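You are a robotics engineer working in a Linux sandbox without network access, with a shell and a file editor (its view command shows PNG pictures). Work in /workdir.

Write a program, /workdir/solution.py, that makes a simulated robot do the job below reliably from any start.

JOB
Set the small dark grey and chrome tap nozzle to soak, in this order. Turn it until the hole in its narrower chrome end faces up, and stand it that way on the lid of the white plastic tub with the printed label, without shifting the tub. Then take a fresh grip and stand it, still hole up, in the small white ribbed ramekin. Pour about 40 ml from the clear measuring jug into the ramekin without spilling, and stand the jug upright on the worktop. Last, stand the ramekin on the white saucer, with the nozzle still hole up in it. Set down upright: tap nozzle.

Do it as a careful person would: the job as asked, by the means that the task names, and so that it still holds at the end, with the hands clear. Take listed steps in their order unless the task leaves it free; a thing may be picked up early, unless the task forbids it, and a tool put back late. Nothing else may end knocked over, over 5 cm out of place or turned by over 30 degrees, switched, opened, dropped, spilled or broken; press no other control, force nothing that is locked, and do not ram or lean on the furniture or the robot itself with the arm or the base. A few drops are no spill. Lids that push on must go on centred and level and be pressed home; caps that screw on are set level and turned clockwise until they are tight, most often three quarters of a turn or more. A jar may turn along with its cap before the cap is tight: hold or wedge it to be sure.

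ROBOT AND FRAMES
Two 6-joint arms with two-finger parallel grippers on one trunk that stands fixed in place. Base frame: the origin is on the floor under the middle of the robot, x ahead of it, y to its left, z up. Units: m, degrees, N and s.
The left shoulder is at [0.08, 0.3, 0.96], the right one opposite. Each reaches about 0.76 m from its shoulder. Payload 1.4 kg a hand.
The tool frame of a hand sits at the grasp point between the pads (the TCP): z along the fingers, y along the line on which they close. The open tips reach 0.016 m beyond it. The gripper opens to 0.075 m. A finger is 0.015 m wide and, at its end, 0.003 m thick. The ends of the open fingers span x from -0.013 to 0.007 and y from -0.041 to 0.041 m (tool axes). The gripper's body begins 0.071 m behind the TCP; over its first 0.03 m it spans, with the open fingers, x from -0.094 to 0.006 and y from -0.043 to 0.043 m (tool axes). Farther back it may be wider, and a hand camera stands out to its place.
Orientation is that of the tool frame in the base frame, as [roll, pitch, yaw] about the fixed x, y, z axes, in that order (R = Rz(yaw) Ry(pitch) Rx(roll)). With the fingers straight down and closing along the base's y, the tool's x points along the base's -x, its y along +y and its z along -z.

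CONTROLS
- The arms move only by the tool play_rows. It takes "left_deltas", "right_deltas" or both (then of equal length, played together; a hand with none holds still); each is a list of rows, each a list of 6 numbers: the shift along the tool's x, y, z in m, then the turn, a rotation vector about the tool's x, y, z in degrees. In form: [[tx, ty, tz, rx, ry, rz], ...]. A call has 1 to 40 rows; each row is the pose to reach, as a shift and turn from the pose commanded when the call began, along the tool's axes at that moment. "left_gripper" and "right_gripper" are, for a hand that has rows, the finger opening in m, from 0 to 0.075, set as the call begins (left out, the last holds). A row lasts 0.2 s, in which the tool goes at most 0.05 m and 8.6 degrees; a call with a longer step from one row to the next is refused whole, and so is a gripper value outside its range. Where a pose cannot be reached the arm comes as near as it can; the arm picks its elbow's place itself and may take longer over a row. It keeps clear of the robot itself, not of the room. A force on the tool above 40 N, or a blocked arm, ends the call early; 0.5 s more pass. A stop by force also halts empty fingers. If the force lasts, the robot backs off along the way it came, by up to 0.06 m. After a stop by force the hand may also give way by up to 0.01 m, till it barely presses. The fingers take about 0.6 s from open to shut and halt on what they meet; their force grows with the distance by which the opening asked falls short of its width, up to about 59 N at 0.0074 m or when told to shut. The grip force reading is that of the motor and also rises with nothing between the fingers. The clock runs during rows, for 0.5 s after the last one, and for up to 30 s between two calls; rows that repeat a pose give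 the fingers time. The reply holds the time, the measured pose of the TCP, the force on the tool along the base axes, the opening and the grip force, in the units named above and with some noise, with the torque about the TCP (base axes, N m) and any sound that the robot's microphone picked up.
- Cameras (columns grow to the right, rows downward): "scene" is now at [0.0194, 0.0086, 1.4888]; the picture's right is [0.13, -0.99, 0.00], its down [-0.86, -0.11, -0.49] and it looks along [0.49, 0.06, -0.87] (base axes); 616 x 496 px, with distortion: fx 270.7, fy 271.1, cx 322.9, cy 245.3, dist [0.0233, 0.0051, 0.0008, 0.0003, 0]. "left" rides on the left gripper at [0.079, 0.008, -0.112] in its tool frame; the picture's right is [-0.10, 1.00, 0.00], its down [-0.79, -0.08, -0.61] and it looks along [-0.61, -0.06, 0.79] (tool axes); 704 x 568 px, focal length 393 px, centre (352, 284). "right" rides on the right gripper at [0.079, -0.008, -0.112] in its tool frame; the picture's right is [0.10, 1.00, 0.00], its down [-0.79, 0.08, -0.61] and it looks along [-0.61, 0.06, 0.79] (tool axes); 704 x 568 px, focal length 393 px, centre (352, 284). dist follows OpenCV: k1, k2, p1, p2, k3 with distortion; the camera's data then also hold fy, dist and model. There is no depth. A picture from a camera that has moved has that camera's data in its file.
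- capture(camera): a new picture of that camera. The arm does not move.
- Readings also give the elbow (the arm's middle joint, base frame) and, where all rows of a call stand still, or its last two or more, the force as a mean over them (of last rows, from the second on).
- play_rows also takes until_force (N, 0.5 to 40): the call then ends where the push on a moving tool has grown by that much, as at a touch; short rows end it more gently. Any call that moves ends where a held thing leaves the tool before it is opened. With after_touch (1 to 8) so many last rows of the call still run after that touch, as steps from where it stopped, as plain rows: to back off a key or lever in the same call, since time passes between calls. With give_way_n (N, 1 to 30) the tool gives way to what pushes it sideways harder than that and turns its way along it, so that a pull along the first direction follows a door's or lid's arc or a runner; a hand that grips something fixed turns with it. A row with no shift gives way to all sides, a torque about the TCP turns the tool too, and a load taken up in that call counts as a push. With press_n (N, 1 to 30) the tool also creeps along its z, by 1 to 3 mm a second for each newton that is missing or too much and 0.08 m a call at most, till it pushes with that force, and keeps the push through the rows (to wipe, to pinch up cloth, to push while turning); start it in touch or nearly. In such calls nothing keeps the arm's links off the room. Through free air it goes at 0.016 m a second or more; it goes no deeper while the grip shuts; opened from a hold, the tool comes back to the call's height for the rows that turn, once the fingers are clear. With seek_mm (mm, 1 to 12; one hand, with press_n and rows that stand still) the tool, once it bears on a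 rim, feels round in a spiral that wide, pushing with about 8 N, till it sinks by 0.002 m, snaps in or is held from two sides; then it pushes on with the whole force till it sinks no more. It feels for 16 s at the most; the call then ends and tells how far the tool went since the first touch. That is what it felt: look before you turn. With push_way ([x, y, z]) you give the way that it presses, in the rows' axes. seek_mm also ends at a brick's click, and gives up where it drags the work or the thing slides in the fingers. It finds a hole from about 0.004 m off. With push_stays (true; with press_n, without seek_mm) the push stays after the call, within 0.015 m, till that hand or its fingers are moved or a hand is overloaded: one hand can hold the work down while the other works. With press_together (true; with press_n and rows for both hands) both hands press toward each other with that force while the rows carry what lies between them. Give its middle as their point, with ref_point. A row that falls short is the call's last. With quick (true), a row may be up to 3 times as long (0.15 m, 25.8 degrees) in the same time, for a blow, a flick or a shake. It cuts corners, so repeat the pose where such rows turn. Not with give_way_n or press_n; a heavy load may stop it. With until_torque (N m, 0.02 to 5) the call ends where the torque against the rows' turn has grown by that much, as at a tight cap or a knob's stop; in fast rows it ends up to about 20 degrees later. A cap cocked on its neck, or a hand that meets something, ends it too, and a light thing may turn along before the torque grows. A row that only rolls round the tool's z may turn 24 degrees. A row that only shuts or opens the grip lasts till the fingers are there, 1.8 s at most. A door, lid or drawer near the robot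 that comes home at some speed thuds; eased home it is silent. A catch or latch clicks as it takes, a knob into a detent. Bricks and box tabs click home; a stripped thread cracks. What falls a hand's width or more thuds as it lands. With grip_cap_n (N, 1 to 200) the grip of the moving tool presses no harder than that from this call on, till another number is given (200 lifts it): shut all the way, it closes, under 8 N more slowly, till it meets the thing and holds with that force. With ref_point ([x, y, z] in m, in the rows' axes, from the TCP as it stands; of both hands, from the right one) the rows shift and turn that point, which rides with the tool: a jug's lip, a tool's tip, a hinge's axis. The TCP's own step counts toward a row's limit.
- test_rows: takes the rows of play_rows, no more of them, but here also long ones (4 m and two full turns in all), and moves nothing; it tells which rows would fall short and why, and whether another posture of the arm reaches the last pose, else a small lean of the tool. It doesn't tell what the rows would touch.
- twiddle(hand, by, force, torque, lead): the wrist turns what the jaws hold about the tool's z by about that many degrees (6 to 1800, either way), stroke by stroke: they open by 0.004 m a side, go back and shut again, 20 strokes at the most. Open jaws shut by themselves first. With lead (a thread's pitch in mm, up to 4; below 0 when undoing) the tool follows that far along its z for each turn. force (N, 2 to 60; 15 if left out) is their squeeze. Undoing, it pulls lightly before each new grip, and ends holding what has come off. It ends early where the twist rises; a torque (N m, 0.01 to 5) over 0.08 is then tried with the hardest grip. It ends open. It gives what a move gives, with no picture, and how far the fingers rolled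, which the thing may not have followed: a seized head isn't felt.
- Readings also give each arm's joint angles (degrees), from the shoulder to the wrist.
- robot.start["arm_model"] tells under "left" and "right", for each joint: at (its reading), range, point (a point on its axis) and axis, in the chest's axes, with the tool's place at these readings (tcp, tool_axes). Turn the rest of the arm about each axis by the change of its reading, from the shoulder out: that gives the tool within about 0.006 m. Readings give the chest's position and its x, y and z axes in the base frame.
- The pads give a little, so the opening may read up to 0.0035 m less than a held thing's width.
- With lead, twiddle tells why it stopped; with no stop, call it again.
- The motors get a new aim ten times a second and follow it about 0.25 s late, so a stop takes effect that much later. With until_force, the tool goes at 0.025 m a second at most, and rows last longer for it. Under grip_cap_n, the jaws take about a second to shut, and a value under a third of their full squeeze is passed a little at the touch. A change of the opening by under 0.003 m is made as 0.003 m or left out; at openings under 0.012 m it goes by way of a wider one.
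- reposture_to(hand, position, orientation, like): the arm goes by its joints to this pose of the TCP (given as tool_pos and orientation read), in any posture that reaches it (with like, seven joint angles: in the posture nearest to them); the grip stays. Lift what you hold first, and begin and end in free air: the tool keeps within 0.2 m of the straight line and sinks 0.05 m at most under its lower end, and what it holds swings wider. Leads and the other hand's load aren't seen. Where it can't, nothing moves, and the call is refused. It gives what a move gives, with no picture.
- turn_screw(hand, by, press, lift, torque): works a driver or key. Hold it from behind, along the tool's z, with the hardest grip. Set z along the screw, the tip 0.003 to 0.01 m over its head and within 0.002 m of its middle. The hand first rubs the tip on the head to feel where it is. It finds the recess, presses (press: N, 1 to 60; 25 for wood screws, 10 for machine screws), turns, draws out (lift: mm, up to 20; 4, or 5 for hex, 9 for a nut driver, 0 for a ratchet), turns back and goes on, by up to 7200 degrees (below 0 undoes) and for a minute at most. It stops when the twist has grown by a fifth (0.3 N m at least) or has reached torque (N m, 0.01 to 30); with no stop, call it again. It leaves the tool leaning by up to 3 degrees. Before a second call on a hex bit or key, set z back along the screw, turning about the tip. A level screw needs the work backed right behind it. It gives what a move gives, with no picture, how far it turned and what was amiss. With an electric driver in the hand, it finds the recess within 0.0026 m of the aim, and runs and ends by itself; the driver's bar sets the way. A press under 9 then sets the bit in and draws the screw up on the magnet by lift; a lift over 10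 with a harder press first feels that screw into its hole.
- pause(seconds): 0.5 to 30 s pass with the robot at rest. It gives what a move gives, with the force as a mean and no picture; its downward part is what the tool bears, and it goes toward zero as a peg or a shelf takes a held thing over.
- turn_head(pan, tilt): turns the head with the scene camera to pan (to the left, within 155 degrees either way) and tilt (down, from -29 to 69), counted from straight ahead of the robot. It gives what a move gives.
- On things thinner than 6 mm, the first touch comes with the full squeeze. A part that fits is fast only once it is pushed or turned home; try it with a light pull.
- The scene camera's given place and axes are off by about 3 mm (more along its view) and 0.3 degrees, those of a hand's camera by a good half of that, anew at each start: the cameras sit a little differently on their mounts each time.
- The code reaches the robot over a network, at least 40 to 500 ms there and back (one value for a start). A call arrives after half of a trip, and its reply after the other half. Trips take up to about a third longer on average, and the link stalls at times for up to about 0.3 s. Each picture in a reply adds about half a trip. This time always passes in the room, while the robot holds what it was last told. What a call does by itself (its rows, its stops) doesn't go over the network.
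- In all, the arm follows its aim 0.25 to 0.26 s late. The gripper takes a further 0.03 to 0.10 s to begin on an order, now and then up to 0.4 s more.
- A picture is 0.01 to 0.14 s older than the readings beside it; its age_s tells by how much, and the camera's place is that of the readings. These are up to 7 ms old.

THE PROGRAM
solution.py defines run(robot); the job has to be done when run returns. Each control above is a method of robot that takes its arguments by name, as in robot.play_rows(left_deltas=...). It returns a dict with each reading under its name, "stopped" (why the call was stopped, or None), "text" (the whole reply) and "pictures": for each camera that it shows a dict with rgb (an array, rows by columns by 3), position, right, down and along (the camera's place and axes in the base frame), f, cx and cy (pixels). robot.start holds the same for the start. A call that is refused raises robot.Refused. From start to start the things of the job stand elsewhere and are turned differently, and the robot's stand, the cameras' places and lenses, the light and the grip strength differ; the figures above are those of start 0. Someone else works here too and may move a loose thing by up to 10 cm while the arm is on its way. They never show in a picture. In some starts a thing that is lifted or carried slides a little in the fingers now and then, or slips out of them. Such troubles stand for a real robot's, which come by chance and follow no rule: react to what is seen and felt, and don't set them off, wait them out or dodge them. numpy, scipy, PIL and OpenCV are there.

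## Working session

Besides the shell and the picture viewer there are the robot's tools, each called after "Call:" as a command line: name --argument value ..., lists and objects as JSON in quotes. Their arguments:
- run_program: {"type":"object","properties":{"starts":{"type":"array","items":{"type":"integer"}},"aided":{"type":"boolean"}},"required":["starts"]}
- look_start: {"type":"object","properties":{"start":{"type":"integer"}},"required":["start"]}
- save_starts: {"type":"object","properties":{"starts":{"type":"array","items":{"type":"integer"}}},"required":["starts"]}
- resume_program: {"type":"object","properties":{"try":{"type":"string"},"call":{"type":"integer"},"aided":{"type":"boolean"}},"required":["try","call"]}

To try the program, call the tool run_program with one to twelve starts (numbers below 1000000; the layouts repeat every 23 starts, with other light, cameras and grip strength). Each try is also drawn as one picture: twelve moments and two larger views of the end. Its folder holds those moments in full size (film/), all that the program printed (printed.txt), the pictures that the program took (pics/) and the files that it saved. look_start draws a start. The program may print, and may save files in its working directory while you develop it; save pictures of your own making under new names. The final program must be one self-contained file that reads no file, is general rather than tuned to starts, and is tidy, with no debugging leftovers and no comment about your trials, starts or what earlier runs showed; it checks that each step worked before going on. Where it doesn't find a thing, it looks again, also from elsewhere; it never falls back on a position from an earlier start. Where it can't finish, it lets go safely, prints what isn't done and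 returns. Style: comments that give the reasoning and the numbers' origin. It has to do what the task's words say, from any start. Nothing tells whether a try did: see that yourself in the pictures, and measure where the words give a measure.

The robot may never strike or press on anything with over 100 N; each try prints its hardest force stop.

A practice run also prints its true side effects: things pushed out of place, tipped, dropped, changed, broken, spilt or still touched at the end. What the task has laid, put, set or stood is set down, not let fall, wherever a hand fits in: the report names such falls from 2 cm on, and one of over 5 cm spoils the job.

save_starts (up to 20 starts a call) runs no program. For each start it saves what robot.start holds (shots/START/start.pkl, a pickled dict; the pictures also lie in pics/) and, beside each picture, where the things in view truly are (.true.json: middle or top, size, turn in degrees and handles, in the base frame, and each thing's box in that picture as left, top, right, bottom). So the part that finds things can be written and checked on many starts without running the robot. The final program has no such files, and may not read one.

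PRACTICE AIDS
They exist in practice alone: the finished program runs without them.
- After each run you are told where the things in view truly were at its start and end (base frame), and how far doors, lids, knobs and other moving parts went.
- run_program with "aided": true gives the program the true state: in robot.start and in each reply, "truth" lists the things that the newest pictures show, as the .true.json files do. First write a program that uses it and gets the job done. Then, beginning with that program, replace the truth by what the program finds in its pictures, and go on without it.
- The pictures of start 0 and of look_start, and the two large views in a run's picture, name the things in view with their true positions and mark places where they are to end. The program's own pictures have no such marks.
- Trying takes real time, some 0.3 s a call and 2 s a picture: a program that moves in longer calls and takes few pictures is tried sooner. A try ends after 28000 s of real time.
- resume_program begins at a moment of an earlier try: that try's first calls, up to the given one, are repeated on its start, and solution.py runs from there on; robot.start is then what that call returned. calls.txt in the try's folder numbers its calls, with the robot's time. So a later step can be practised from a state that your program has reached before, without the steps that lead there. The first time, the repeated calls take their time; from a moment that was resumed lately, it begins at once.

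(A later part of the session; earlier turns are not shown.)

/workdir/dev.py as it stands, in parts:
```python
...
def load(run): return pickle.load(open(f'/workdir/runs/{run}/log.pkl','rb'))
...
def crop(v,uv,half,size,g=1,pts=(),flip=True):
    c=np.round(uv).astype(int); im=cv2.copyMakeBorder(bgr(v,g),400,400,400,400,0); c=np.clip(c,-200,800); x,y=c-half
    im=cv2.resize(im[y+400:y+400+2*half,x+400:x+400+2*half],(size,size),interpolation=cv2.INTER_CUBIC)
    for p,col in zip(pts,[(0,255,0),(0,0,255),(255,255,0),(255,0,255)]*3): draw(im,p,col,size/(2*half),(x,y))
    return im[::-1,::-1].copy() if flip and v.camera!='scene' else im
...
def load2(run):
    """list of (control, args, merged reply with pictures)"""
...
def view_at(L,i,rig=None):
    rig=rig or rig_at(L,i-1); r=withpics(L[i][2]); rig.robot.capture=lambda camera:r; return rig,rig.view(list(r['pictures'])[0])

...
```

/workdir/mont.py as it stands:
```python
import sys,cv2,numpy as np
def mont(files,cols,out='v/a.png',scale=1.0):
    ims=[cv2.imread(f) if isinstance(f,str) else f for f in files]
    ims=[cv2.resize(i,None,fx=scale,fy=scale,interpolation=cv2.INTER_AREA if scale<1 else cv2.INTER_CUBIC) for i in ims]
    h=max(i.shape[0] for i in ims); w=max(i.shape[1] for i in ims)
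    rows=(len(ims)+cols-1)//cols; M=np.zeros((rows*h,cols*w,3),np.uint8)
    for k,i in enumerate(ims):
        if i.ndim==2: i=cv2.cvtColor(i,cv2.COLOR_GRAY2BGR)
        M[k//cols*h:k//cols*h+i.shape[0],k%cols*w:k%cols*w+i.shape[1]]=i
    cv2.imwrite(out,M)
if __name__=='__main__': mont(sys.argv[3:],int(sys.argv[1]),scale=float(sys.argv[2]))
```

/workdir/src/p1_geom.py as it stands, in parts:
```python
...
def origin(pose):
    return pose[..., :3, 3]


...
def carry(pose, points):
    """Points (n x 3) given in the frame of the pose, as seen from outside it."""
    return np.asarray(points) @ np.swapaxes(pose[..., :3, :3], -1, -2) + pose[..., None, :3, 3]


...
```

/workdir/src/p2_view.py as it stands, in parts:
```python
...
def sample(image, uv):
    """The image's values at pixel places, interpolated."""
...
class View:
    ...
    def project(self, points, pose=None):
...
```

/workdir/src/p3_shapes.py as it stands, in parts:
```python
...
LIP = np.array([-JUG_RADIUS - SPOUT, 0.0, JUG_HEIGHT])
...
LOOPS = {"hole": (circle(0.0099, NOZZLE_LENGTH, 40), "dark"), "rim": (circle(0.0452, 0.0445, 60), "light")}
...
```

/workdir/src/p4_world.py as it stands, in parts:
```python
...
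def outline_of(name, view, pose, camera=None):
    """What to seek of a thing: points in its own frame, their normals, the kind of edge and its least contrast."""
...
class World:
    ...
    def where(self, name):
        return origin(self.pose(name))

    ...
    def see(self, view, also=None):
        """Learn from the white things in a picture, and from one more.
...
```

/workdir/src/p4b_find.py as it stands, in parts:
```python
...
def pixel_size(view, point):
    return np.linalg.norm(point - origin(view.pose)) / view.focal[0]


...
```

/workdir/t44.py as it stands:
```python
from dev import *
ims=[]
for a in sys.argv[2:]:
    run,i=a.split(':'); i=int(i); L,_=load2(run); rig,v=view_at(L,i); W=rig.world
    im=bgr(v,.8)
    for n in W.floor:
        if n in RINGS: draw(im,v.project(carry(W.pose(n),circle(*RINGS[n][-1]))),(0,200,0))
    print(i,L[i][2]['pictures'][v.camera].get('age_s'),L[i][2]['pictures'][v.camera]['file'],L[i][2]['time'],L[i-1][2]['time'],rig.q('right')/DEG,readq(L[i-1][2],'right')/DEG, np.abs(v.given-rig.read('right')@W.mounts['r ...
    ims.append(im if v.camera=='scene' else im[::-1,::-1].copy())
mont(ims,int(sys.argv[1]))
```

Call:
run_program --starts '[100,101,102,103,104,105]' --aided true

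```text
start 100: the program ran to its end; ended at 443 s after 217 calls; force stops 0; side effects: none; picture: runs/019_start100/film.png
truly, at the start (base frame, m): tap nozzle middle [0.505, -0.353, 0.876], turned 161.0 degrees; tub lid middle [0.432, -0.135, 0.936], turned -167.0 degrees; ramekin top [0.434, -0.01, 0.858], turned 18.0 degrees; measuring jug middle [0.441, 0.333, 0.922], turned 58.0 degrees; ramekin middle [0.434, -0.01, 0.873], turned 18.0 degrees; right worktop top [0.67, -0.2, 0.85], turned -90.0 degrees; used saucer top [0.606, -0.025, 0.856], turned -176.0 degrees; teaspoon middle [0.635, 0.155, 0.857], turned -68.0 degrees; tumbler middle [0.665, 0.275, 0.896], turned -90.0 degrees; top drawer middle [0.624, 0.2, 0.734], slid to 0.0 (shut 0.0, open 0.575); mug middle [0.645, 0.37, 0.897], turned 145.0 degrees; saucer middle [0.606, -0.025, 0.86], turned -176.0 degrees; rice bowl middle [0.47, -0.76, 0.884], turned -90.0 degrees; noodle bowl middle [0.5, -0.351, 0.892], turned -88.0 degrees; second drawer middle [0.624, 0.2, 0.6], slid to 0.0 (shut 0.0, open 0.575); scouring paste tub middle [0.432, -0.135, 0.896], turned -167.0 degrees
truly, at the end (base frame, m): tap nozzle middle [0.603, -0.023, 0.893], turned -41.0 degrees; tub lid middle [0.432, -0.135, 0.936], turned -167.0 degrees; ramekin top [0.603, -0.025, 0.864], turned 13.0 degrees; measuring jug middle [0.441, 0.333, 0.922], turned 57.0 degrees; ramekin middle [0.603, -0.025, 0.879], turned 13.0 degrees; right worktop top [0.67, -0.2, 0.85], turned -90.0 degrees; used saucer top [0.604, -0.025, 0.856], turned -176.0 degrees
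truly, parts that move: top drawer slides from 0 (shut) to 575 (open) mm: 0 at the start, 0 to 0 on the way, 0 at the end; second drawer slides from 0 (shut) to 575 (open) mm: 0 at the start, 0 to 0 on the way, 0 at the end; right food cupboard door turns from 0 (shut) to 108 (open) degrees: 0 at the start, 0 to 0 on the way, 0 at the end; kettle switch turns from 0 (shut) to 14 (open) degrees: 0 at the start, 0 to 0 on the way, 0 at the end; kettle lid turns from 0 (shut) to 82 (open) degrees: -0 at the start, -0 to -0 on the way, -0 at the end; electric pot heat dial turns from 210 (shut) to 0 (open) degrees: 210 at the start, 210 to 210 on the way, 210 at the end; kitchen scale tare button slides from 0 (shut) to 2 (open) mm: -0 at the start, -0 to -0 on the way, -0 at the end; left food cupboard door turns from 0 (shut) to 108 (open) degrees: 0 at the start, 0 to 0 on the way, 0 at the end
30 Trouble (stand the nozzle hole up on the tub's lid): the right arm can't reach where it has to.
183 poured 46.84800000000007 jug:[0.441, 0.333, 0.922] y57 t0
217 Done.

start 101: the program ran to its end; ended at 524 s after 215 calls; force stops 0; side effects: none; picture: runs/019_start101/film.png
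truly, at the start (base frame, m): tap nozzle middle [0.505, -0.302, 0.876], turned 159.0 degrees; tub lid middle [0.468, -0.109, 0.936], turned -10.0 degrees; ramekin top [0.478, 0.028, 0.858], turned 28.0 degrees; measuring jug middle [0.408, 0.275, 0.922], turned -126.0 degrees; ramekin middle [0.478, 0.028, 0.873], turned 28.0 degrees; right worktop top [0.67, -0.15, 0.85], turned -90.0 degrees; used saucer top [0.63, 0.0, 0.856], turned -90.0 degrees; tumbler middle [0.665, 0.325, 0.896], turned -90.0 degrees; teaspoon middle [0.635, 0.205, 0.857], turned -68.0 degrees; mug middle [0.645, 0.42, 0.897], turned 145.0 degrees; noodle bowl middle [0.5, -0.3, 0.892], turned -90.0 degrees; top drawer middle [0.624, 0.25, 0.734], slid to 0.0 (shut 0.0, open 0.575); scouring paste tub middle [0.468, -0.109, 0.896], turned -10.0 degrees; sink plug middle [0.638, 0.533, 0.865], turned -90.0 degrees; second drawer middle [0.624, 0.25, 0.6], slid to 0.0 (shut 0.0, open 0.575); saucer middle [0.63, 0.0, 0.86], turned -90.0 degrees
truly, at the end (base frame, m): tap nozzle middle [0.631, 0.001, 0.893], turned -47.0 degrees; tub lid middle [0.468, -0.109, 0.936], turned -10.0 degrees; ramekin top [0.631, 0.0, 0.864], turned 41.0 degrees; measuring jug middle [0.41, 0.306, 0.922], turned 127.0 degrees; ramekin middle [0.631, 0.0, 0.879], turned 41.0 degrees; right worktop top [0.67, -0.15, 0.85], turned -90.0 degrees; used saucer top [0.63, 0.0, 0.856], turned -90.0 degrees
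truly, parts that move: top drawer slides from 0 (shut) to 575 (open) mm: 0 at the start, 0 to 0 on the way, 0 at the end; second drawer slides from 0 (shut) to 575 (open) mm: 0 at the start, 0 to 0 on the way, 0 at the end; left food cupboard door turns from 0 (shut) to 108 (open) degrees: 0 at the start, 0 to 0 on the way, 0 at the end; kettle switch turns from 0 (shut) to 14 (open) degrees: 0 at the start, 0 to 0 on the way, 0 at the end; kitchen scale tare button slides from 0 (shut) to 2 (open) mm: -0 at the start, -0 to -0 on the way, -0 at the end; kettle lid turns from 0 (shut) to 82 (open) degrees: -0 at the start, -0 to -0 on the way, -0 at the end
174 poured 47.80800000000007 jug:[0.41, 0.306, 0.922] y127 t0
215 Done.

start 102: the program ran to its end; ended at 399 s after 213 calls; force stops 0; side effects: none; picture: runs/019_start102/film.png
truly, at the start (base frame, m): tap nozzle middle [0.555, -0.302, 0.876], turned 159.0 degrees; tub lid middle [0.424, -0.049, 0.936], turned -8.0 degrees; ramekin top [0.428, 0.068, 0.858], turned 98.0 degrees; measuring jug middle [0.486, 0.221, 0.922], turned -157.0 degrees; ramekin middle [0.428, 0.068, 0.873], turned 98.0 degrees; right worktop top [0.72, -0.15, 0.85], turned -90.0 degrees; used saucer top [0.661, -0.03, 0.856], turned -95.0 degrees; noodle bowl middle [0.55, -0.3, 0.892], turned -90.0 degrees; scouring paste tub middle [0.424, -0.049, 0.896], turned -8.0 degrees; top drawer middle [0.674, 0.25, 0.734], slid to 0.0 (shut 0.0, open 0.575); teaspoon middle [0.685, 0.205, 0.857], turned -68.0 degrees; tumbler middle [0.715, 0.325, 0.896], turned -90.0 degrees; mug middle [0.695, 0.42, 0.897], turned 145.0 degrees; left food cupboard door middle [0.429, -0.251, 0.486], turned to 0.0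 degrees (shut 0.0, open 108.0); saucer middle [0.661, -0.03, 0.86], turned -95.0 degrees; sink plug middle [0.688, 0.533, 0.865], turned -90.0 degrees
truly, at the end (base frame, m): tap nozzle middle [0.662, -0.028, 0.893], turned -64.0 degrees; tub lid middle [0.424, -0.049, 0.936], turned -8.0 degrees; ramekin top [0.659, -0.03, 0.864], turned 97.0 degrees; measuring jug middle [0.494, 0.25, 0.922], turned 111.0 degrees; ramekin middle [0.659, -0.03, 0.879], turned 97.0 degrees; right worktop top [0.72, -0.15, 0.85], turned -90.0 degrees
truly, parts that move: top drawer slides from 0 (shut) to 575 (open) mm: 0 at the start, 0 to 0 on the way, 0 at the end; left food cupboard door turns from 0 (shut) to 108 (open) degrees: 0 at the start, 0 to 0 on the way, 0 at the end; kettle switch turns from 0 (shut) to 14 (open) degrees: 0 at the start, 0 to 0 on the way, 0 at the end; kettle lid turns from 0 (shut) to 82 (open) degrees: -0 at the start, -0 to -0 on the way, -0 at the end; kitchen scale tare button slides from 0 (shut) to 2 (open) mm: -0 at the start, -0 to -0 on the way, -0 at the end; electric pot heat dial turns from 210 (shut) to 0 (open) degrees: 210 at the start, 210 to 210 on the way, 210 at the end; second drawer slides from 0 (shut) to 575 (open) mm: 0 at the start, 0 to 0 on the way, 0 at the end
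179 poured 44.92800000000007 jug:[0.494, 0.25, 0.922] y111 t0
213 Done.

start 103: the program ran to its end; ended at 456 s after 211 calls; force stops 0; side effects: none; picture: runs/019_start103/film.png
truly, at the start (base frame, m): tap nozzle middle [0.555, -0.302, 0.876], turned 159.0 degrees; tub lid middle [0.537, -0.038, 0.936], turned -77.0 degrees; ramekin top [0.416, 0.074, 0.858], turned 5.0 degrees; measuring jug middle [0.472, 0.28, 0.922], turned -160.0 degrees; ramekin middle [0.416, 0.074, 0.873], turned 5.0 degrees; right worktop top [0.72, -0.15, 0.85], turned -90.0 degrees; used saucer top [0.723, -0.094, 0.856], turned -171.0 degrees; noodle bowl middle [0.55, -0.3, 0.892], turned -90.0 degrees; mug middle [0.695, 0.42, 0.897], turned 145.0 degrees; sink plug middle [0.688, 0.533, 0.865], turned -90.0 degrees; tumbler middle [0.715, 0.325, 0.896], turned -90.0 degrees; scouring paste tub middle [0.537, -0.038, 0.896], turned -77.0 degrees; top drawer middle [0.674, 0.25, 0.734], slid to 0.0 (shut 0.0, open 0.575); teaspoon middle [0.685, 0.205, 0.857], turned -68.0 degrees; left food cupboard door middle [0.429, -0.251, 0.486], turned to 0.0 degrees (shut 0.0, open 108.0); second drawer middle [0.674, 0.25, 0.6], slid to 0.0 (shut 0.0, open 0.575)
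truly, at the end (base frame, m): tap nozzle middle [0.72, -0.094, 0.893], turned -51.0 degrees; tub lid middle [0.537, -0.038, 0.936], turned -77.0 degrees; measuring jug middle [0.484, 0.303, 0.922], turned 98.0 degrees; ramekin middle [0.722, -0.093, 0.879], turned 2.0 degrees; right worktop top [0.72, -0.15, 0.85], turned -90.0 degrees
truly, parts that move: top drawer slides from 0 (shut) to 575 (open) mm: 0 at the start, 0 to 0 on the way, 0 at the end; left food cupboard door turns from 0 (shut) to 108 (open) degrees: 0 at the start, 0 to 0 on the way, 0 at the end; second drawer slides from 0 (shut) to 575 (open) mm: 0 at the start, 0 to 0 on the way, 0 at the end; kettle switch turns from 0 (shut) to 14 (open) degrees: 0 at the start, 0 to 0 on the way, 0 at the end; kitchen scale tare button slides from 0 (shut) to 2 (open) mm: -0 at the start, -0 to -0 on the way, -0 at the end; kettle lid turns from 0 (shut) to 82 (open) degrees: -0 at the start, -0 to -0 on the way, -0 at the end; electric pot heat dial turns from 210 (shut) to 0 (open) degrees: 210 at the start, 210 to 210 on the way, 210 at the end
175 poured 45.88800000000007 jug:[0.484, 0.303, 0.922] y98 t0
211 Done.

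start 104: the program ran to its end; ended at 423 s after 212 calls; force stops 0; side effects: none; picture: runs/019_start104/film.png
truly, at the start (base frame, m): tap nozzle middle [0.555, -0.302, 0.876], turned 159.0 degrees; tub lid middle [0.499, -0.061, 0.936], turned -77.0 degrees; ramekin top [0.453, 0.073, 0.858], turned 143.0 degrees; measuring jug middle [0.446, 0.282, 0.922], turned -68.0 degrees; ramekin middle [0.453, 0.073, 0.873], turned 143.0 degrees; right worktop top [0.72, -0.15, 0.85], turned -90.0 degrees; used saucer top [0.709, -0.077, 0.856], turned -141.0 degrees; noodle bowl middle [0.55, -0.3, 0.892], turned -90.0 degrees; scouring paste tub middle [0.499, -0.061, 0.896], turned -77.0 degrees; left food cupboard door middle [0.429, -0.251, 0.486], turned to 0.0 degrees (shut 0.0, open 108.0)
truly, at the end (base frame, m): tap nozzle middle [0.709, -0.074, 0.893], turned -46.0 degrees; tub lid middle [0.499, -0.061, 0.936], turned -77.0 degrees; measuring jug middle [0.446, 0.306, 0.922], turned 43.0 degrees; ramekin middle [0.708, -0.075, 0.879], turned 141.0 degrees; right worktop top [0.72, -0.15, 0.85], turned -90.0 degrees
truly, parts that move: left food cupboard door turns from 0 (shut) to 108 (open) degrees: 0 at the start, 0 to 0 on the way, 0 at the end; kettle switch turns from 0 (shut) to 14 (open) degrees: 0 at the start, 0 to 0 on the way, 0 at the end; kitchen scale tare button slides from 0 (shut) to 2 (open) mm: -0 at the start, -0 to -0 on the way, -0 at the end; kettle lid turns from 0 (shut) to 82 (open) degrees: -0 at the start, -0 to -0 on the way, -0 at the end; electric pot heat dial turns from 210 (shut) to 0 (open) degrees: 210 at the start, 210 to 210 on the way, 210 at the end; top drawer slides from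 0 (shut) to 575 (open) mm: 0 at the start, 0 to 0 on the way, 0 at the end; second drawer slides from 0 (shut) to 575 (open) mm: 0 at the start, 0 to 0 on the way, 0 at the end
178 poured 43.00800000000007 jug:[0.446, 0.306, 0.922] y43 t0
212 Done.

start 105: the program ran to its end; ended at 853 s after 335 calls; force stops 0; side effects: none; picture: runs/019_start105/film.png
truly, at the start (base frame, m): tap nozzle middle [0.555, -0.302, 0.876], turned 159.0 degrees; tub lid middle [0.494, -0.118, 0.936], turned 167.0 degrees; ramekin top [0.546, 0.066, 0.858], turned -178.0 degrees; measuring jug middle [0.476, 0.331, 0.922], turned 161.0 degrees; ramekin middle [0.546, 0.066, 0.873], turned -178.0 degrees; right worktop top [0.72, -0.15, 0.85], turned -90.0 degrees; used saucer top [0.68, 0.0, 0.856], turned -90.0 degrees; noodle bowl middle [0.55, -0.3, 0.892], turned -90.0 degrees; scouring paste tub middle [0.494, -0.118, 0.896], turned 167.0 degrees; teaspoon middle [0.685, 0.205, 0.857], turned -68.0 degrees; top drawer middle [0.674, 0.25, 0.734], slid to 0.0 (shut 0.0, open 0.575); left food cupboard door middle [0.429, -0.251, 0.486], turned to 0.0 degrees (shut 0.0, open 108.0); tumbler middle [0.715, 0.325, 0.896], turned -90.0 degrees; mug middle [0.695, 0.42, 0.897], turned 145.0 degrees
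truly, at the end (base frame, m): tap nozzle middle [0.678, 0.004, 0.896], turned -55.0 degrees; tub lid middle [0.494, -0.118, 0.936], turned 167.0 degrees; measuring jug middle [0.471, 0.331, 0.922], turned 159.0 degrees; ramekin middle [0.677, 0.003, 0.882], turned -179.0 degrees; right worktop top [0.72, -0.15, 0.85], turned -90.0 degrees
truly, parts that move: top drawer slides from 0 (shut) to 575 (open) mm: 0 at the start, 0 to 0 on the way, 0 at the end; left food cupboard door turns from 0 (shut) to 108 (open) degrees: 0 at the start, 0 to 0 on the way, 0 at the end; kettle switch turns from 0 (shut) to 14 (open) degrees: 0 at the start, 0 to 0 on the way, 0 at the end; kettle lid turns from 0 (shut) to 82 (open) degrees: -0 at the start, -0 to -0 on the way, -0 at the end; electric pot heat dial turns from 210 (shut) to 0 (open) degrees: 210 at the start, 210 to 210 on the way, 210 at the end; kitchen scale tare button slides from 0 (shut) to 2 (open) mm: -0 at the start, -0 to -0 on the way, -0 at the end; second drawer slides from 0 (shut) to 575 (open) mm: 0 at the start, 0 to 0 on the way, 0 at the end
153 poured 39.16800000000006 jug:[0.471, 0.331, 0.922] y159 t0
215 Trouble (check the result): can't get a clear view of the ramekin.
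245 Trouble (check the result): can't get a clear view of the ramekin.
275 Trouble (check the result): can't get a clear view of the ramekin.
305 Trouble (check the result): can't get a clear view of the ramekin.
335 Trouble (check the result): can't get a clear view of the ramekin.
335 Not done: check the result.
```

```bash
cd /workdir; python3 ev.py 019; sed -n '/poured/,$p' runs/019_start105/dbg.txt | head -30 | cut -c1-190; sed -n 1,14p runs/019_start100/dbg.txt | cut -c1-190
```

```text
019_start100
  82->83 play R nozzle [4 1 0] y0 t0 grip 0.0
019_start101
  96->97 play L jug [ 3  2 -3] y1 t0 grip 0.0257
019_start102
  93->94 play L jug [ 2  2 -3] y-1 t0 grip 0.0261
019_start103
  191->192 play R nozzle [-3  2  0] y-3 t0 grip 0.0
019_start104
  89->90 play L jug [-4  1  1] y-3 t1 grip 0.0
  98->99 play L jug [-3  2 -2] y1 t0 grip 0.0262
  206->207 play R nozzle [ 4  4 -3] y1 t0 grip 0.0262
  206->207 play R ramekin [ 2  2 -3] y0 t0 grip 0.0262
019_start105
  183->184 play R nozzle [ 3 -2 -2] y1 t3 grip 0.0263
153 poured 39.16800000000006 jug:[0.471, 0.331, 0.922] y159 t0
156 jug [0.4868 0.3266 2.7728] 0.925 1.0 jug:[0.471, 0.331, 0.922] y159 t0
162 nozzle ramekin [1.0, 0.58]
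162 volume 39.16800000000006 [22.     0.144 37.    15.     0.025]
162 ramekin left -1 p60 turn 0 take 0.46 put 0.17 short 0.008 cost 28 top 0.034 room 0.006 ease 6.4
162 ramekin right -1 p60 turn 0 take 0.46 put 0.65 short 0.004 cost 10 top 0.034 room 0.020 ease 13.4
162 ramekin right 1 p60 turn 0 take 0.46 put 0.47 short 0.0 cost 11 top 0.034 room 0.007 ease 13.3
165   confirm ramekin right {} [0. 0.]
166   confirm ramekin scene {'bowl': True} [-0.0091  0.001 ]
168   at [-0.3192 -0.5714  0.793 ] [ 0.0579 -0.0315  0.1005] [0.5499 0.066  0.85  ] ramekin:[0.546, 0.066, 0.873] y-178 t0
169 gap 0.0086 ramekin:[0.545, 0.068, 0.873] y-179 t0
175   confirm saucer right {} [0. 0.]
176   confirm saucer scene {'bowl': True} [-0.0163 -0.0144]
182    press [1.9284 0.5465 8.2194] 8.4
184 stood [ 0.6829 -0.001   0.8642] 0.24680007930061093 ramekin:[0.677, 0.003, 0.882] y-179 t3
184    withdraw 3 [8 8 8 8 8] [-0.625  2.125  3.625  4.     4.   ]
185 left ramekin:[0.677, 0.003, 0.882] y-179 t3 saucer:[0.68, 0.0, 0.86] y-90 t0 nozzle:[0.678, 0.004, 0.896] y-55 t3
215 Trouble (check the result): can't get a clear view of the ramekin.
245 Trouble (check the result): can't get a clear view of the ramekin.
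275 Trouble (check the result): can't get a clear view of the ramekin.
305 Trouble (check the result): can't get a clear view of the ramekin.
335 Trouble (check the result): can't get a clear view of the ramekin.
335 Not done: check the result.
6 jug [0.4255 0.3204 1.0017] 0.7333333333333333 1.0 jug:[0.441, 0.333, 0.922] y58 t0
17 nozzle bowl [0.34, 0.91]
17 plan 70.0 180.0 9.0 0.0 0.7071067811921239 1.0
20   confirm nozzle right {'bowl': False, 'nozzle': True} [-0.0898 -0.0017]
22   at [ 0.7176 -0.8644  0.8935] [-0.1239  0.0926 -0.0384] [ 0.4969 -0.3261  0.8785] nozzle:[0.505, -0.353, 0.876] y161 t95
23 gap 0.0319 nozzle:[0.503, -0.352, 0.876] y159 t95
28   hold [ 0.83   -0.0492  0.539 ] [-0.0306  0.1406 -0.0561] {'nozzle': (49, 23)}
28   hold [-7.7481 -0.7015 -2.9591] [0.2239 4.5208 0.5326] {'nozzle': (47, 36)}
28   est [ 0.4216 -0.1331  1.0174] 3.969496109377722 nozzle:[0.431, -0.134, 1.019] y-64 t2
29   confirm tub right {'bowl': True, 'saucer': True, 'ramekin': True} [0.2443 0.1506]
30   confirm tub scene {'bowl': True, 'saucer': True} [0.3866 0.2376]
30 Trouble (stand the nozzle hole up on the tub's lid): the right arm can't reach where it has to.
36    press [-1.1475  2.154   3.0353] 3.4
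38 stood [ 0.4958 -0.324   0.8815] 95.82169340810124 nozzle:[0.504, -0.356, 0.877] y157 t96
```

```bash
cd /workdir && grep -n capture runs/019_start105/calls.txt | sed -n '45,75p' | cut -d' ' -f1 | cut -d: -f2 | tr '\n' ' '; python3 t44.py 3 019_start105:159 019_start105:175 019_start105:188 019_start100:28 019_start100:29 019_start100:20 >/dev/null; python3 -c "
import cv2; i=cv2.imread('v/a.png'); cv2.imwrite('v/a.png',cv2.resize(i,None,fx=.8,fy=.8,interpolation=cv2.INTER_AREA))"
```

```text
141 144 156 159 162 165 166 175 176 188 191 193 195 198 201 203 205 208 211 213 215 218 221 223 225 228 231 233 235 238 241 
```

View /workdir/v/a.png

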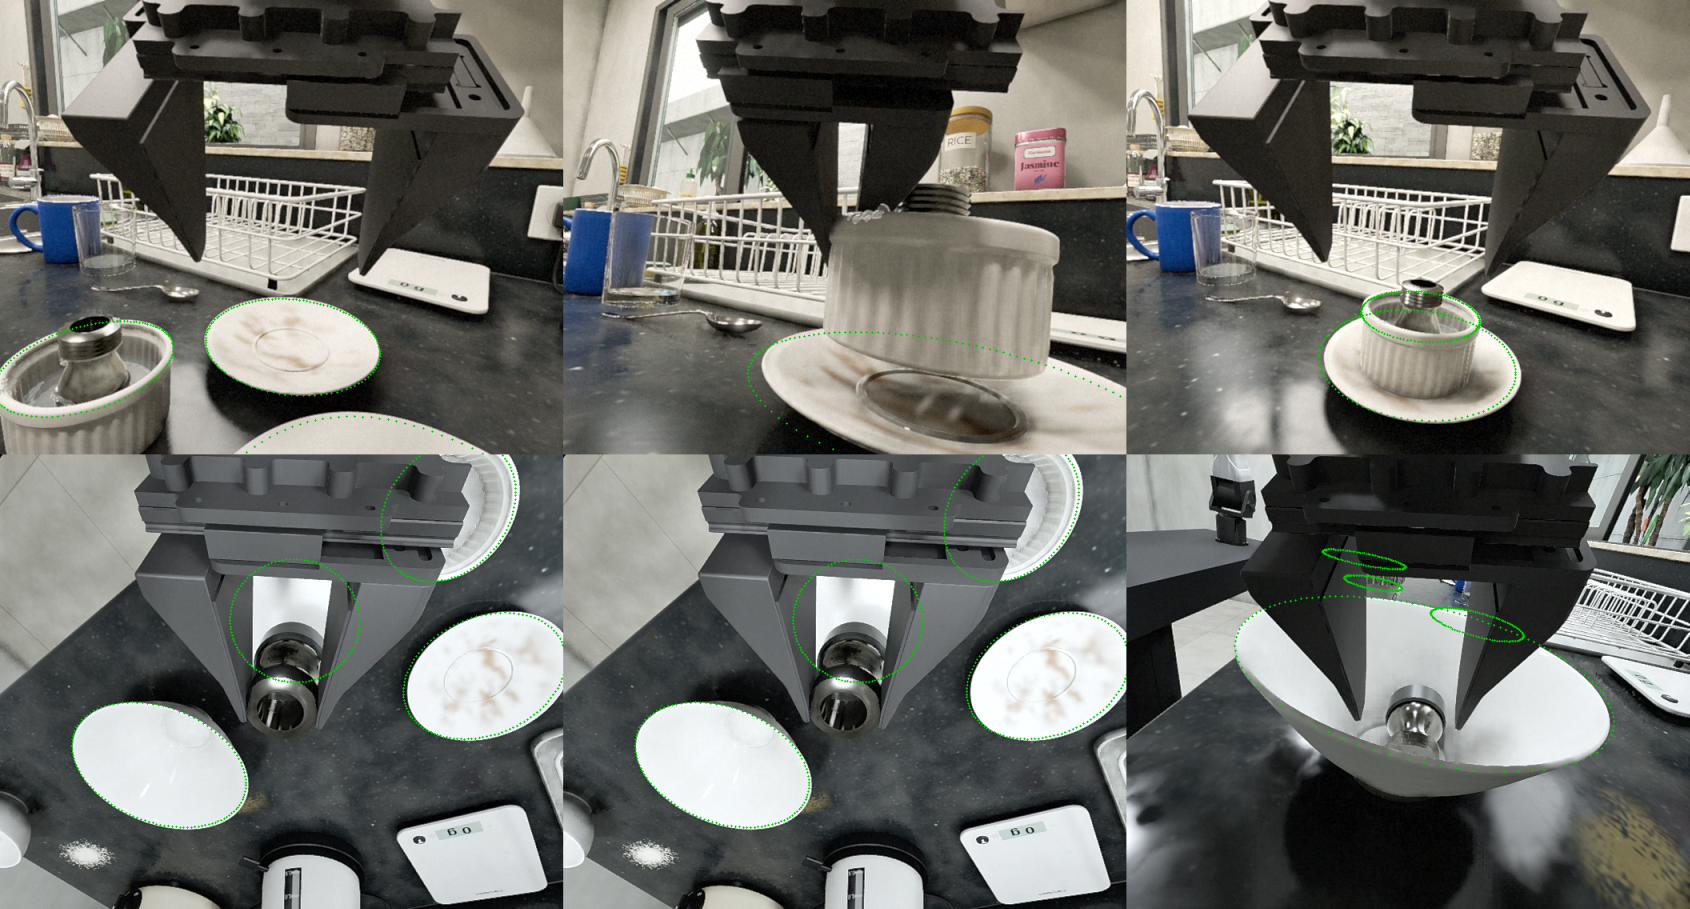

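```bash
cd /workdir && cat > t50.py <<'E'
from dev import *
ims=[]
L,_=load2('019_start105')
for i in (162,175,188):
    rig,v=view_at(L,i); W=rig.world
    p=origin(rig.load('right'))+.04*Z if i==175 else W.where('ramekin')+.03*Z
    ims.append(crop(v,v.project(p[None])[0],150 if i==175 else 100,480))
for run,i in (('019_start100',28),('019_start101',28),('017_start17',25)):
    L,_=load2(run); i=[k for k in range(i-1,i+4) if L[k][0]=='capture'][0]; rig,v=view_at(L,i); W=rig.world; v.free=v.with_loads; P=rig.load('right')
    pts,n,kind,c=outline_of('nozzle',v,P); uv=v.project(carry(P,pts)); ok=sample(v.free,uv)>0
    ims.append(crop(v,v.project(carry(P,[.03*Z]))[0],110,480,.8,[uv[ok],v.project(carry(P,LOOPS['hole'][0]))]))
mont(ims,3)
E
python3 t50.py; grep -h " hold \[" runs/019*/dbg.txt | grep -v jug
```

```text
28   hold [ 0.83   -0.0492  0.539 ] [-0.0306  0.1406 -0.0561] {'nozzle': (49, 23)}
28   hold [-7.7481 -0.7015 -2.9591] [0.2239 4.5208 0.5326] {'nozzle': (47, 36)}
59   hold [-0.4949 -0.5506 -1.113 ] [ 0.2832 -0.5636  0.6246] {'nozzle': (49, 31)}
87   hold [0.1483 0.3706 1.8707] [-0.0654  0.3083  0.028 ] {'nozzle': (72, 61)}
29   hold [-2.4473 -0.1366 -1.9175] [ 0.4091 -0.4682  1.1411] {'nozzle': (47, 40)}
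58   hold [0.2842 0.3774 3.6376] [-0.3745  0.4717  0.2761] {'nozzle': (75, 65)}
28   hold [-3.0329 -0.3322 -1.3983] [ 0.29   -0.0618  0.7647] {'nozzle': (47, 37)}
56   hold [-0.7594 -0.0188  1.5345] [ 0.059   0.3426 -0.0642] {'nozzle': (73, 61)}
28   hold [-2.5077  0.0982 -1.1956] [0.1078 0.0152 0.2758] {'nozzle': (42, 32)}
57   hold [1.6035 0.4077 3.4988] [-0.242   0.539   0.1469] {'nozzle': (74, 65)}
29   hold [-0.6369  0.1349  0.332 ] [-0.1243  0.3869 -0.3374] {'nozzle': (47, 29)}
60   hold [-2.8716  0.5009  1.8744] [-0.0245 -0.3661 -0.0128] {'nozzle': (72, 60)}
30   hold [-0.5662 -0.2327  0.5923] [-0.0809  0.4829 -0.2265] {'nozzle': (45, 36)}
58   hold [0.2556 0.0528 2.4813] [-0.1001  0.6113  0.0883] {'nozzle': (73, 66)}
```

View /workdir/v/a.png

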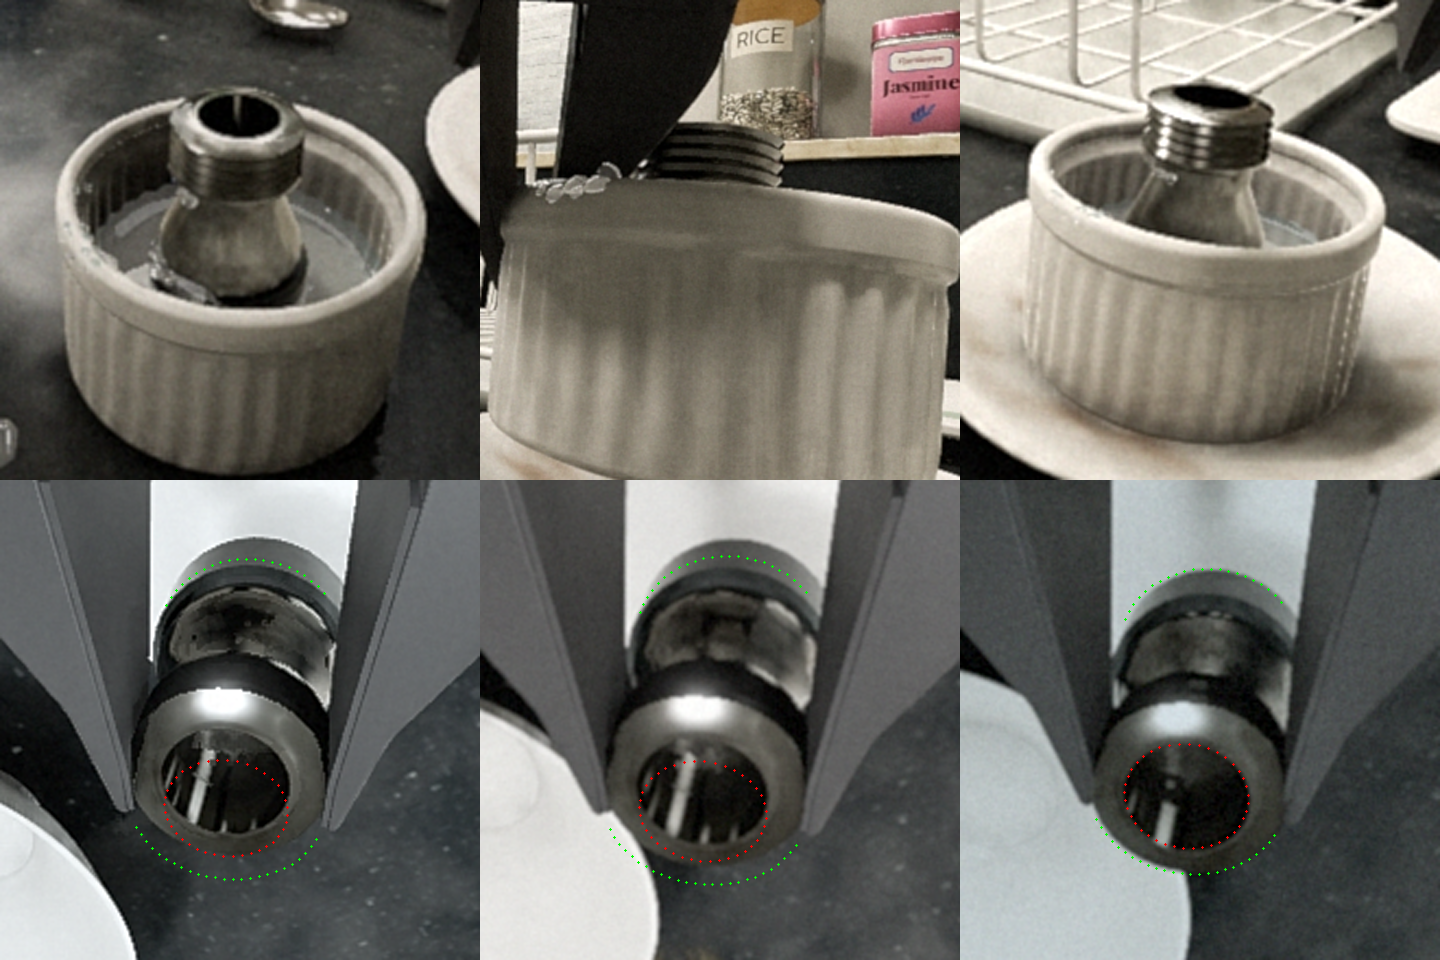

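```bash
cd /workdir && for s in 100 101 102 103 104 105; do echo $s; grep -E "jug hold|dry|  t[0-9]|  end|volume|poured" runs/019_start$s/dbg.txt | cut -c1-150; done; cat t33.py
```

```text
100
132   jug hold [-0.7633 -0.8263 -1.4586] [ 1.0131 -0.5463  0.4446] {'jug': (92, 70)} lip [ 0.8975 -0.4658 -4.8001]
133    dry [ 9.     0.016 28.    27.     0.006] jug true-est [-1.  0. -1.] tilt 49 est 48.4
169    t318.1 tilt 69.6 16.1 ml flow 11.5 [16.     0.041 36.    26.     0.02 ]
171    t319.7 tilt 69.6 37.2 ml flow 13.2 [21.5    0.062 37.    26.     0.018]
171    end jug true-est [-1.  0. -1.] tilt 70 est 69.7
183 poured 46.84800000000007 jug:[0.441, 0.333, 0.922] y57 t0
192 volume 49.72800000000007 [24.75   0.084 36.    37.     0.013]
216 volume 44.92800000000007 [23.5    0.098 37.    19.     0.008] [-0.7536  0.2908  6.    ]
101
121   jug hold [ 0.0361 -0.5971 -3.1477] [ 1.4235 -0.9641 -0.004 ] {'jug': (83, 63)} lip [ 1.1933  1.1322 -8.1712]
123    dry [9.25  0.015 4.    1.    0.01 ] jug true-est [-0. -3. -0.] tilt 48 est 47.9
157    t340.0 tilt 68.4 14.2 ml flow 5.1 [15.5    0.05  17.     1.     0.007]
159    t342.9 tilt 69.1 30.5 ml flow 5.6 [19.75   0.06  24.     1.     0.015]
161    t345.3 tilt 69.1 38.2 ml flow 3.2 [21.75   0.053 29.     1.     0.011]
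161    end jug true-est [ 0. -2.  0.] tilt 69 est 69.0
174 poured 47.80800000000007 jug:[0.41, 0.306, 0.922] y127 t0
183 volume 51.648000000000074 [25.25   0.086 37.    31.     0.015]
214 volume 45.88800000000007 [23.75   0.078 17.     0.     0.014] [1.6737 0.5401 6.    ]
102
120   jug hold [ 0.2493  0.3519 -1.7134] [1.0376 0.3418 0.8232] {'jug': (87, 70)} lip [ 2.1308  0.9667 -4.3403]
120    dry [ 8.     0.041 25.    25.     0.002] jug true-est [0. 0. 1.] tilt 50 est 48.8
158    t270.3 tilt 70.8 10.4 ml flow 9.4 [14.5    0.054 35.    26.     0.01 ]
160    t271.7 tilt 70.8 23.8 ml flow 9.6 [18.     0.077 37.    26.     0.024]
162    t273.2 tilt 70.8 28.6 ml flow 3.2 [19.25   0.086 38.    26.     0.021]
164    t274.6 tilt 70.8 35.3 ml flow 4.8 [21.     0.085 38.    26.     0.023]
166    t276.1 tilt 70.8 44.0 ml flow 5.8 [23.25   0.067 38.    27.     0.019]
166    end jug true-est [ 1. -1.  1.] tilt 72 est 71.0
179 poured 44.92800000000007 jug:[0.494, 0.25, 0.922] y111 t0
188 volume 46.84800000000007 [24.     0.108 37.    36.     0.012]
212 volume 42.048000000000066 [22.75   0.114 30.     0.     0.017] [-0.4491  1.1495  6.    ]
103
124   jug hold [-0.7443 -0.7984 -2.2001] [ 1.2481 -0.5786  0.5037] {'jug': (92, 59)} lip [ 1.1863 -0.0481 -6.1224]
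125    dry [ 8.5    0.045 29.    28.     0.005] jug true-est [-2. -3.  0.] tilt 49 est 48.2
159    t317.4 tilt 68.4 20.9 ml flow 10.5 [17.25   0.049 36.    28.     0.014]
161    t319.4 tilt 68.4 34.4 ml flow 6.7 [20.75   0.076 37.    28.     0.015]
163    t321.3 tilt 68.4 41.1 ml flow 3.5 [22.5    0.073 37.    27.     0.018]
163    end jug true-est [-1. -1.  0.] tilt 68 est 68.4
175 poured 45.88800000000007 jug:[0.484, 0.303, 0.922] y98 t0
184 volume 47.80800000000007 [24.25   0.116 36.    36.     0.015]
210 volume 43.00800000000007 [23.     0.097 15.     0.     0.029] [-0.6703  0.6395  6.    ]
104
123   jug hold [-0.9684 -0.0886 -1.115 ] [ 0.9543 -0.3291  0.2128] {'jug': (89, 55)} lip [-0.0013  0.7964 -4.0833]
124    dry [ 8.25   0.037 28.    28.     0.002] jug true-est [-2.  0. -1.] tilt 49 est 48.4
160    t295.0 tilt 69.6 2.7 ml flow 1.5 [12.5    0.039 34.    28.     0.021]
162    t296.8 tilt 70.8 20.9 ml flow 10.1 [17.25   0.062 35.    28.     0.021]
164    t298.6 tilt 70.8 33.4 ml flow 6.9 [20.5    0.094 37.    28.     0.028]
166    t300.2 tilt 70.8 37.2 ml flow 2.4 [21.5    0.099 37.    28.     0.025]
166    end jug true-est [-1.  2. -0.] tilt 72 est 70.8
178 poured 43.00800000000007 jug:[0.446, 0.306, 0.922] y43 t0
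187 volume 44.92800000000007 [23.5    0.124 36.    35.     0.021]
211 volume 38.20800000000006 [21.75   0.127 27.     1.     0.033] [0.027  1.8765 6.    ]
105
101   jug hold [-0.7668  1.7005 -3.3199] [ 1.9411  0.6324 -0.6135] {'jug': (78, 60)} lip [-3.2133  4.7614 -7.9056]
103    dry [9.25  0.031 6.    3.    0.023] jug true-est [-0.  2.  1.] tilt 49 est 48.2
137    t300.9 tilt 68.4 18.0 ml flow 8.2 [16.5    0.091 21.     3.     0.026]
139    t303.4 tilt 68.4 29.6 ml flow 4.6 [19.5    0.09  25.     3.     0.025]
141    t305.7 tilt 68.4 36.3 ml flow 2.9 [21.25   0.104 29.     3.     0.017]
141    end jug true-est [-0. -0.  1.] tilt 69 est 68.5
153 poured 39.16800000000006 jug:[0.471, 0.331, 0.922] y159 t0
162 volume 39.16800000000006 [22.     0.144 37.    15.     0.025]
from dev import *
run=sys.argv[1]; L,_=load2(run); ims=[]
for i in map(int,sys.argv[3:]):
    rig,v=view_at(L,i); W=rig.world; W.see(v); c=W.where('ramekin')+.04*Z
    im=crop(v,v.project(c[None])[0],int(.06/pixel_size(v,c)),400,.8); cv2.putText(im,str(i),(8,28),0,1,(0,255,0),2); ims.append(im)
mont(ims,int(sys.argv[2]))
```

```bash
cd /workdir && cat > t51.py <<'E'
from dev import *
ims=[]
for a in sys.argv[2:]:
  run,idx=a.split(':'); L,_=load2(glob.glob(f'runs/*_start{run}')[-1][5:] if '_' not in run else run)
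  for i in map(int,idx.split(',')):
    rig,v=view_at(L,i); W=rig.world; W.see(v); c=W.where('ramekin')+.045*Z
    pts=[v.project(carry(rig.load('left'),[LIP]))] if 'left' in rig.held else []
    im=crop(v,v.project(c[None])[0],int(.065/pixel_size(v,c)),400,.7,pts); cv2.putText(im,f'{run[-3:]}:{i}',(8,28),0,.8,(0,255,0),2); ims.append(im)
mont(ims,int(sys.argv[1]))
E
python3 t51.py 4 105:131,133,135,137,139,141 100:167,169,171 101:155,157,159
```

```text
(no output)
```

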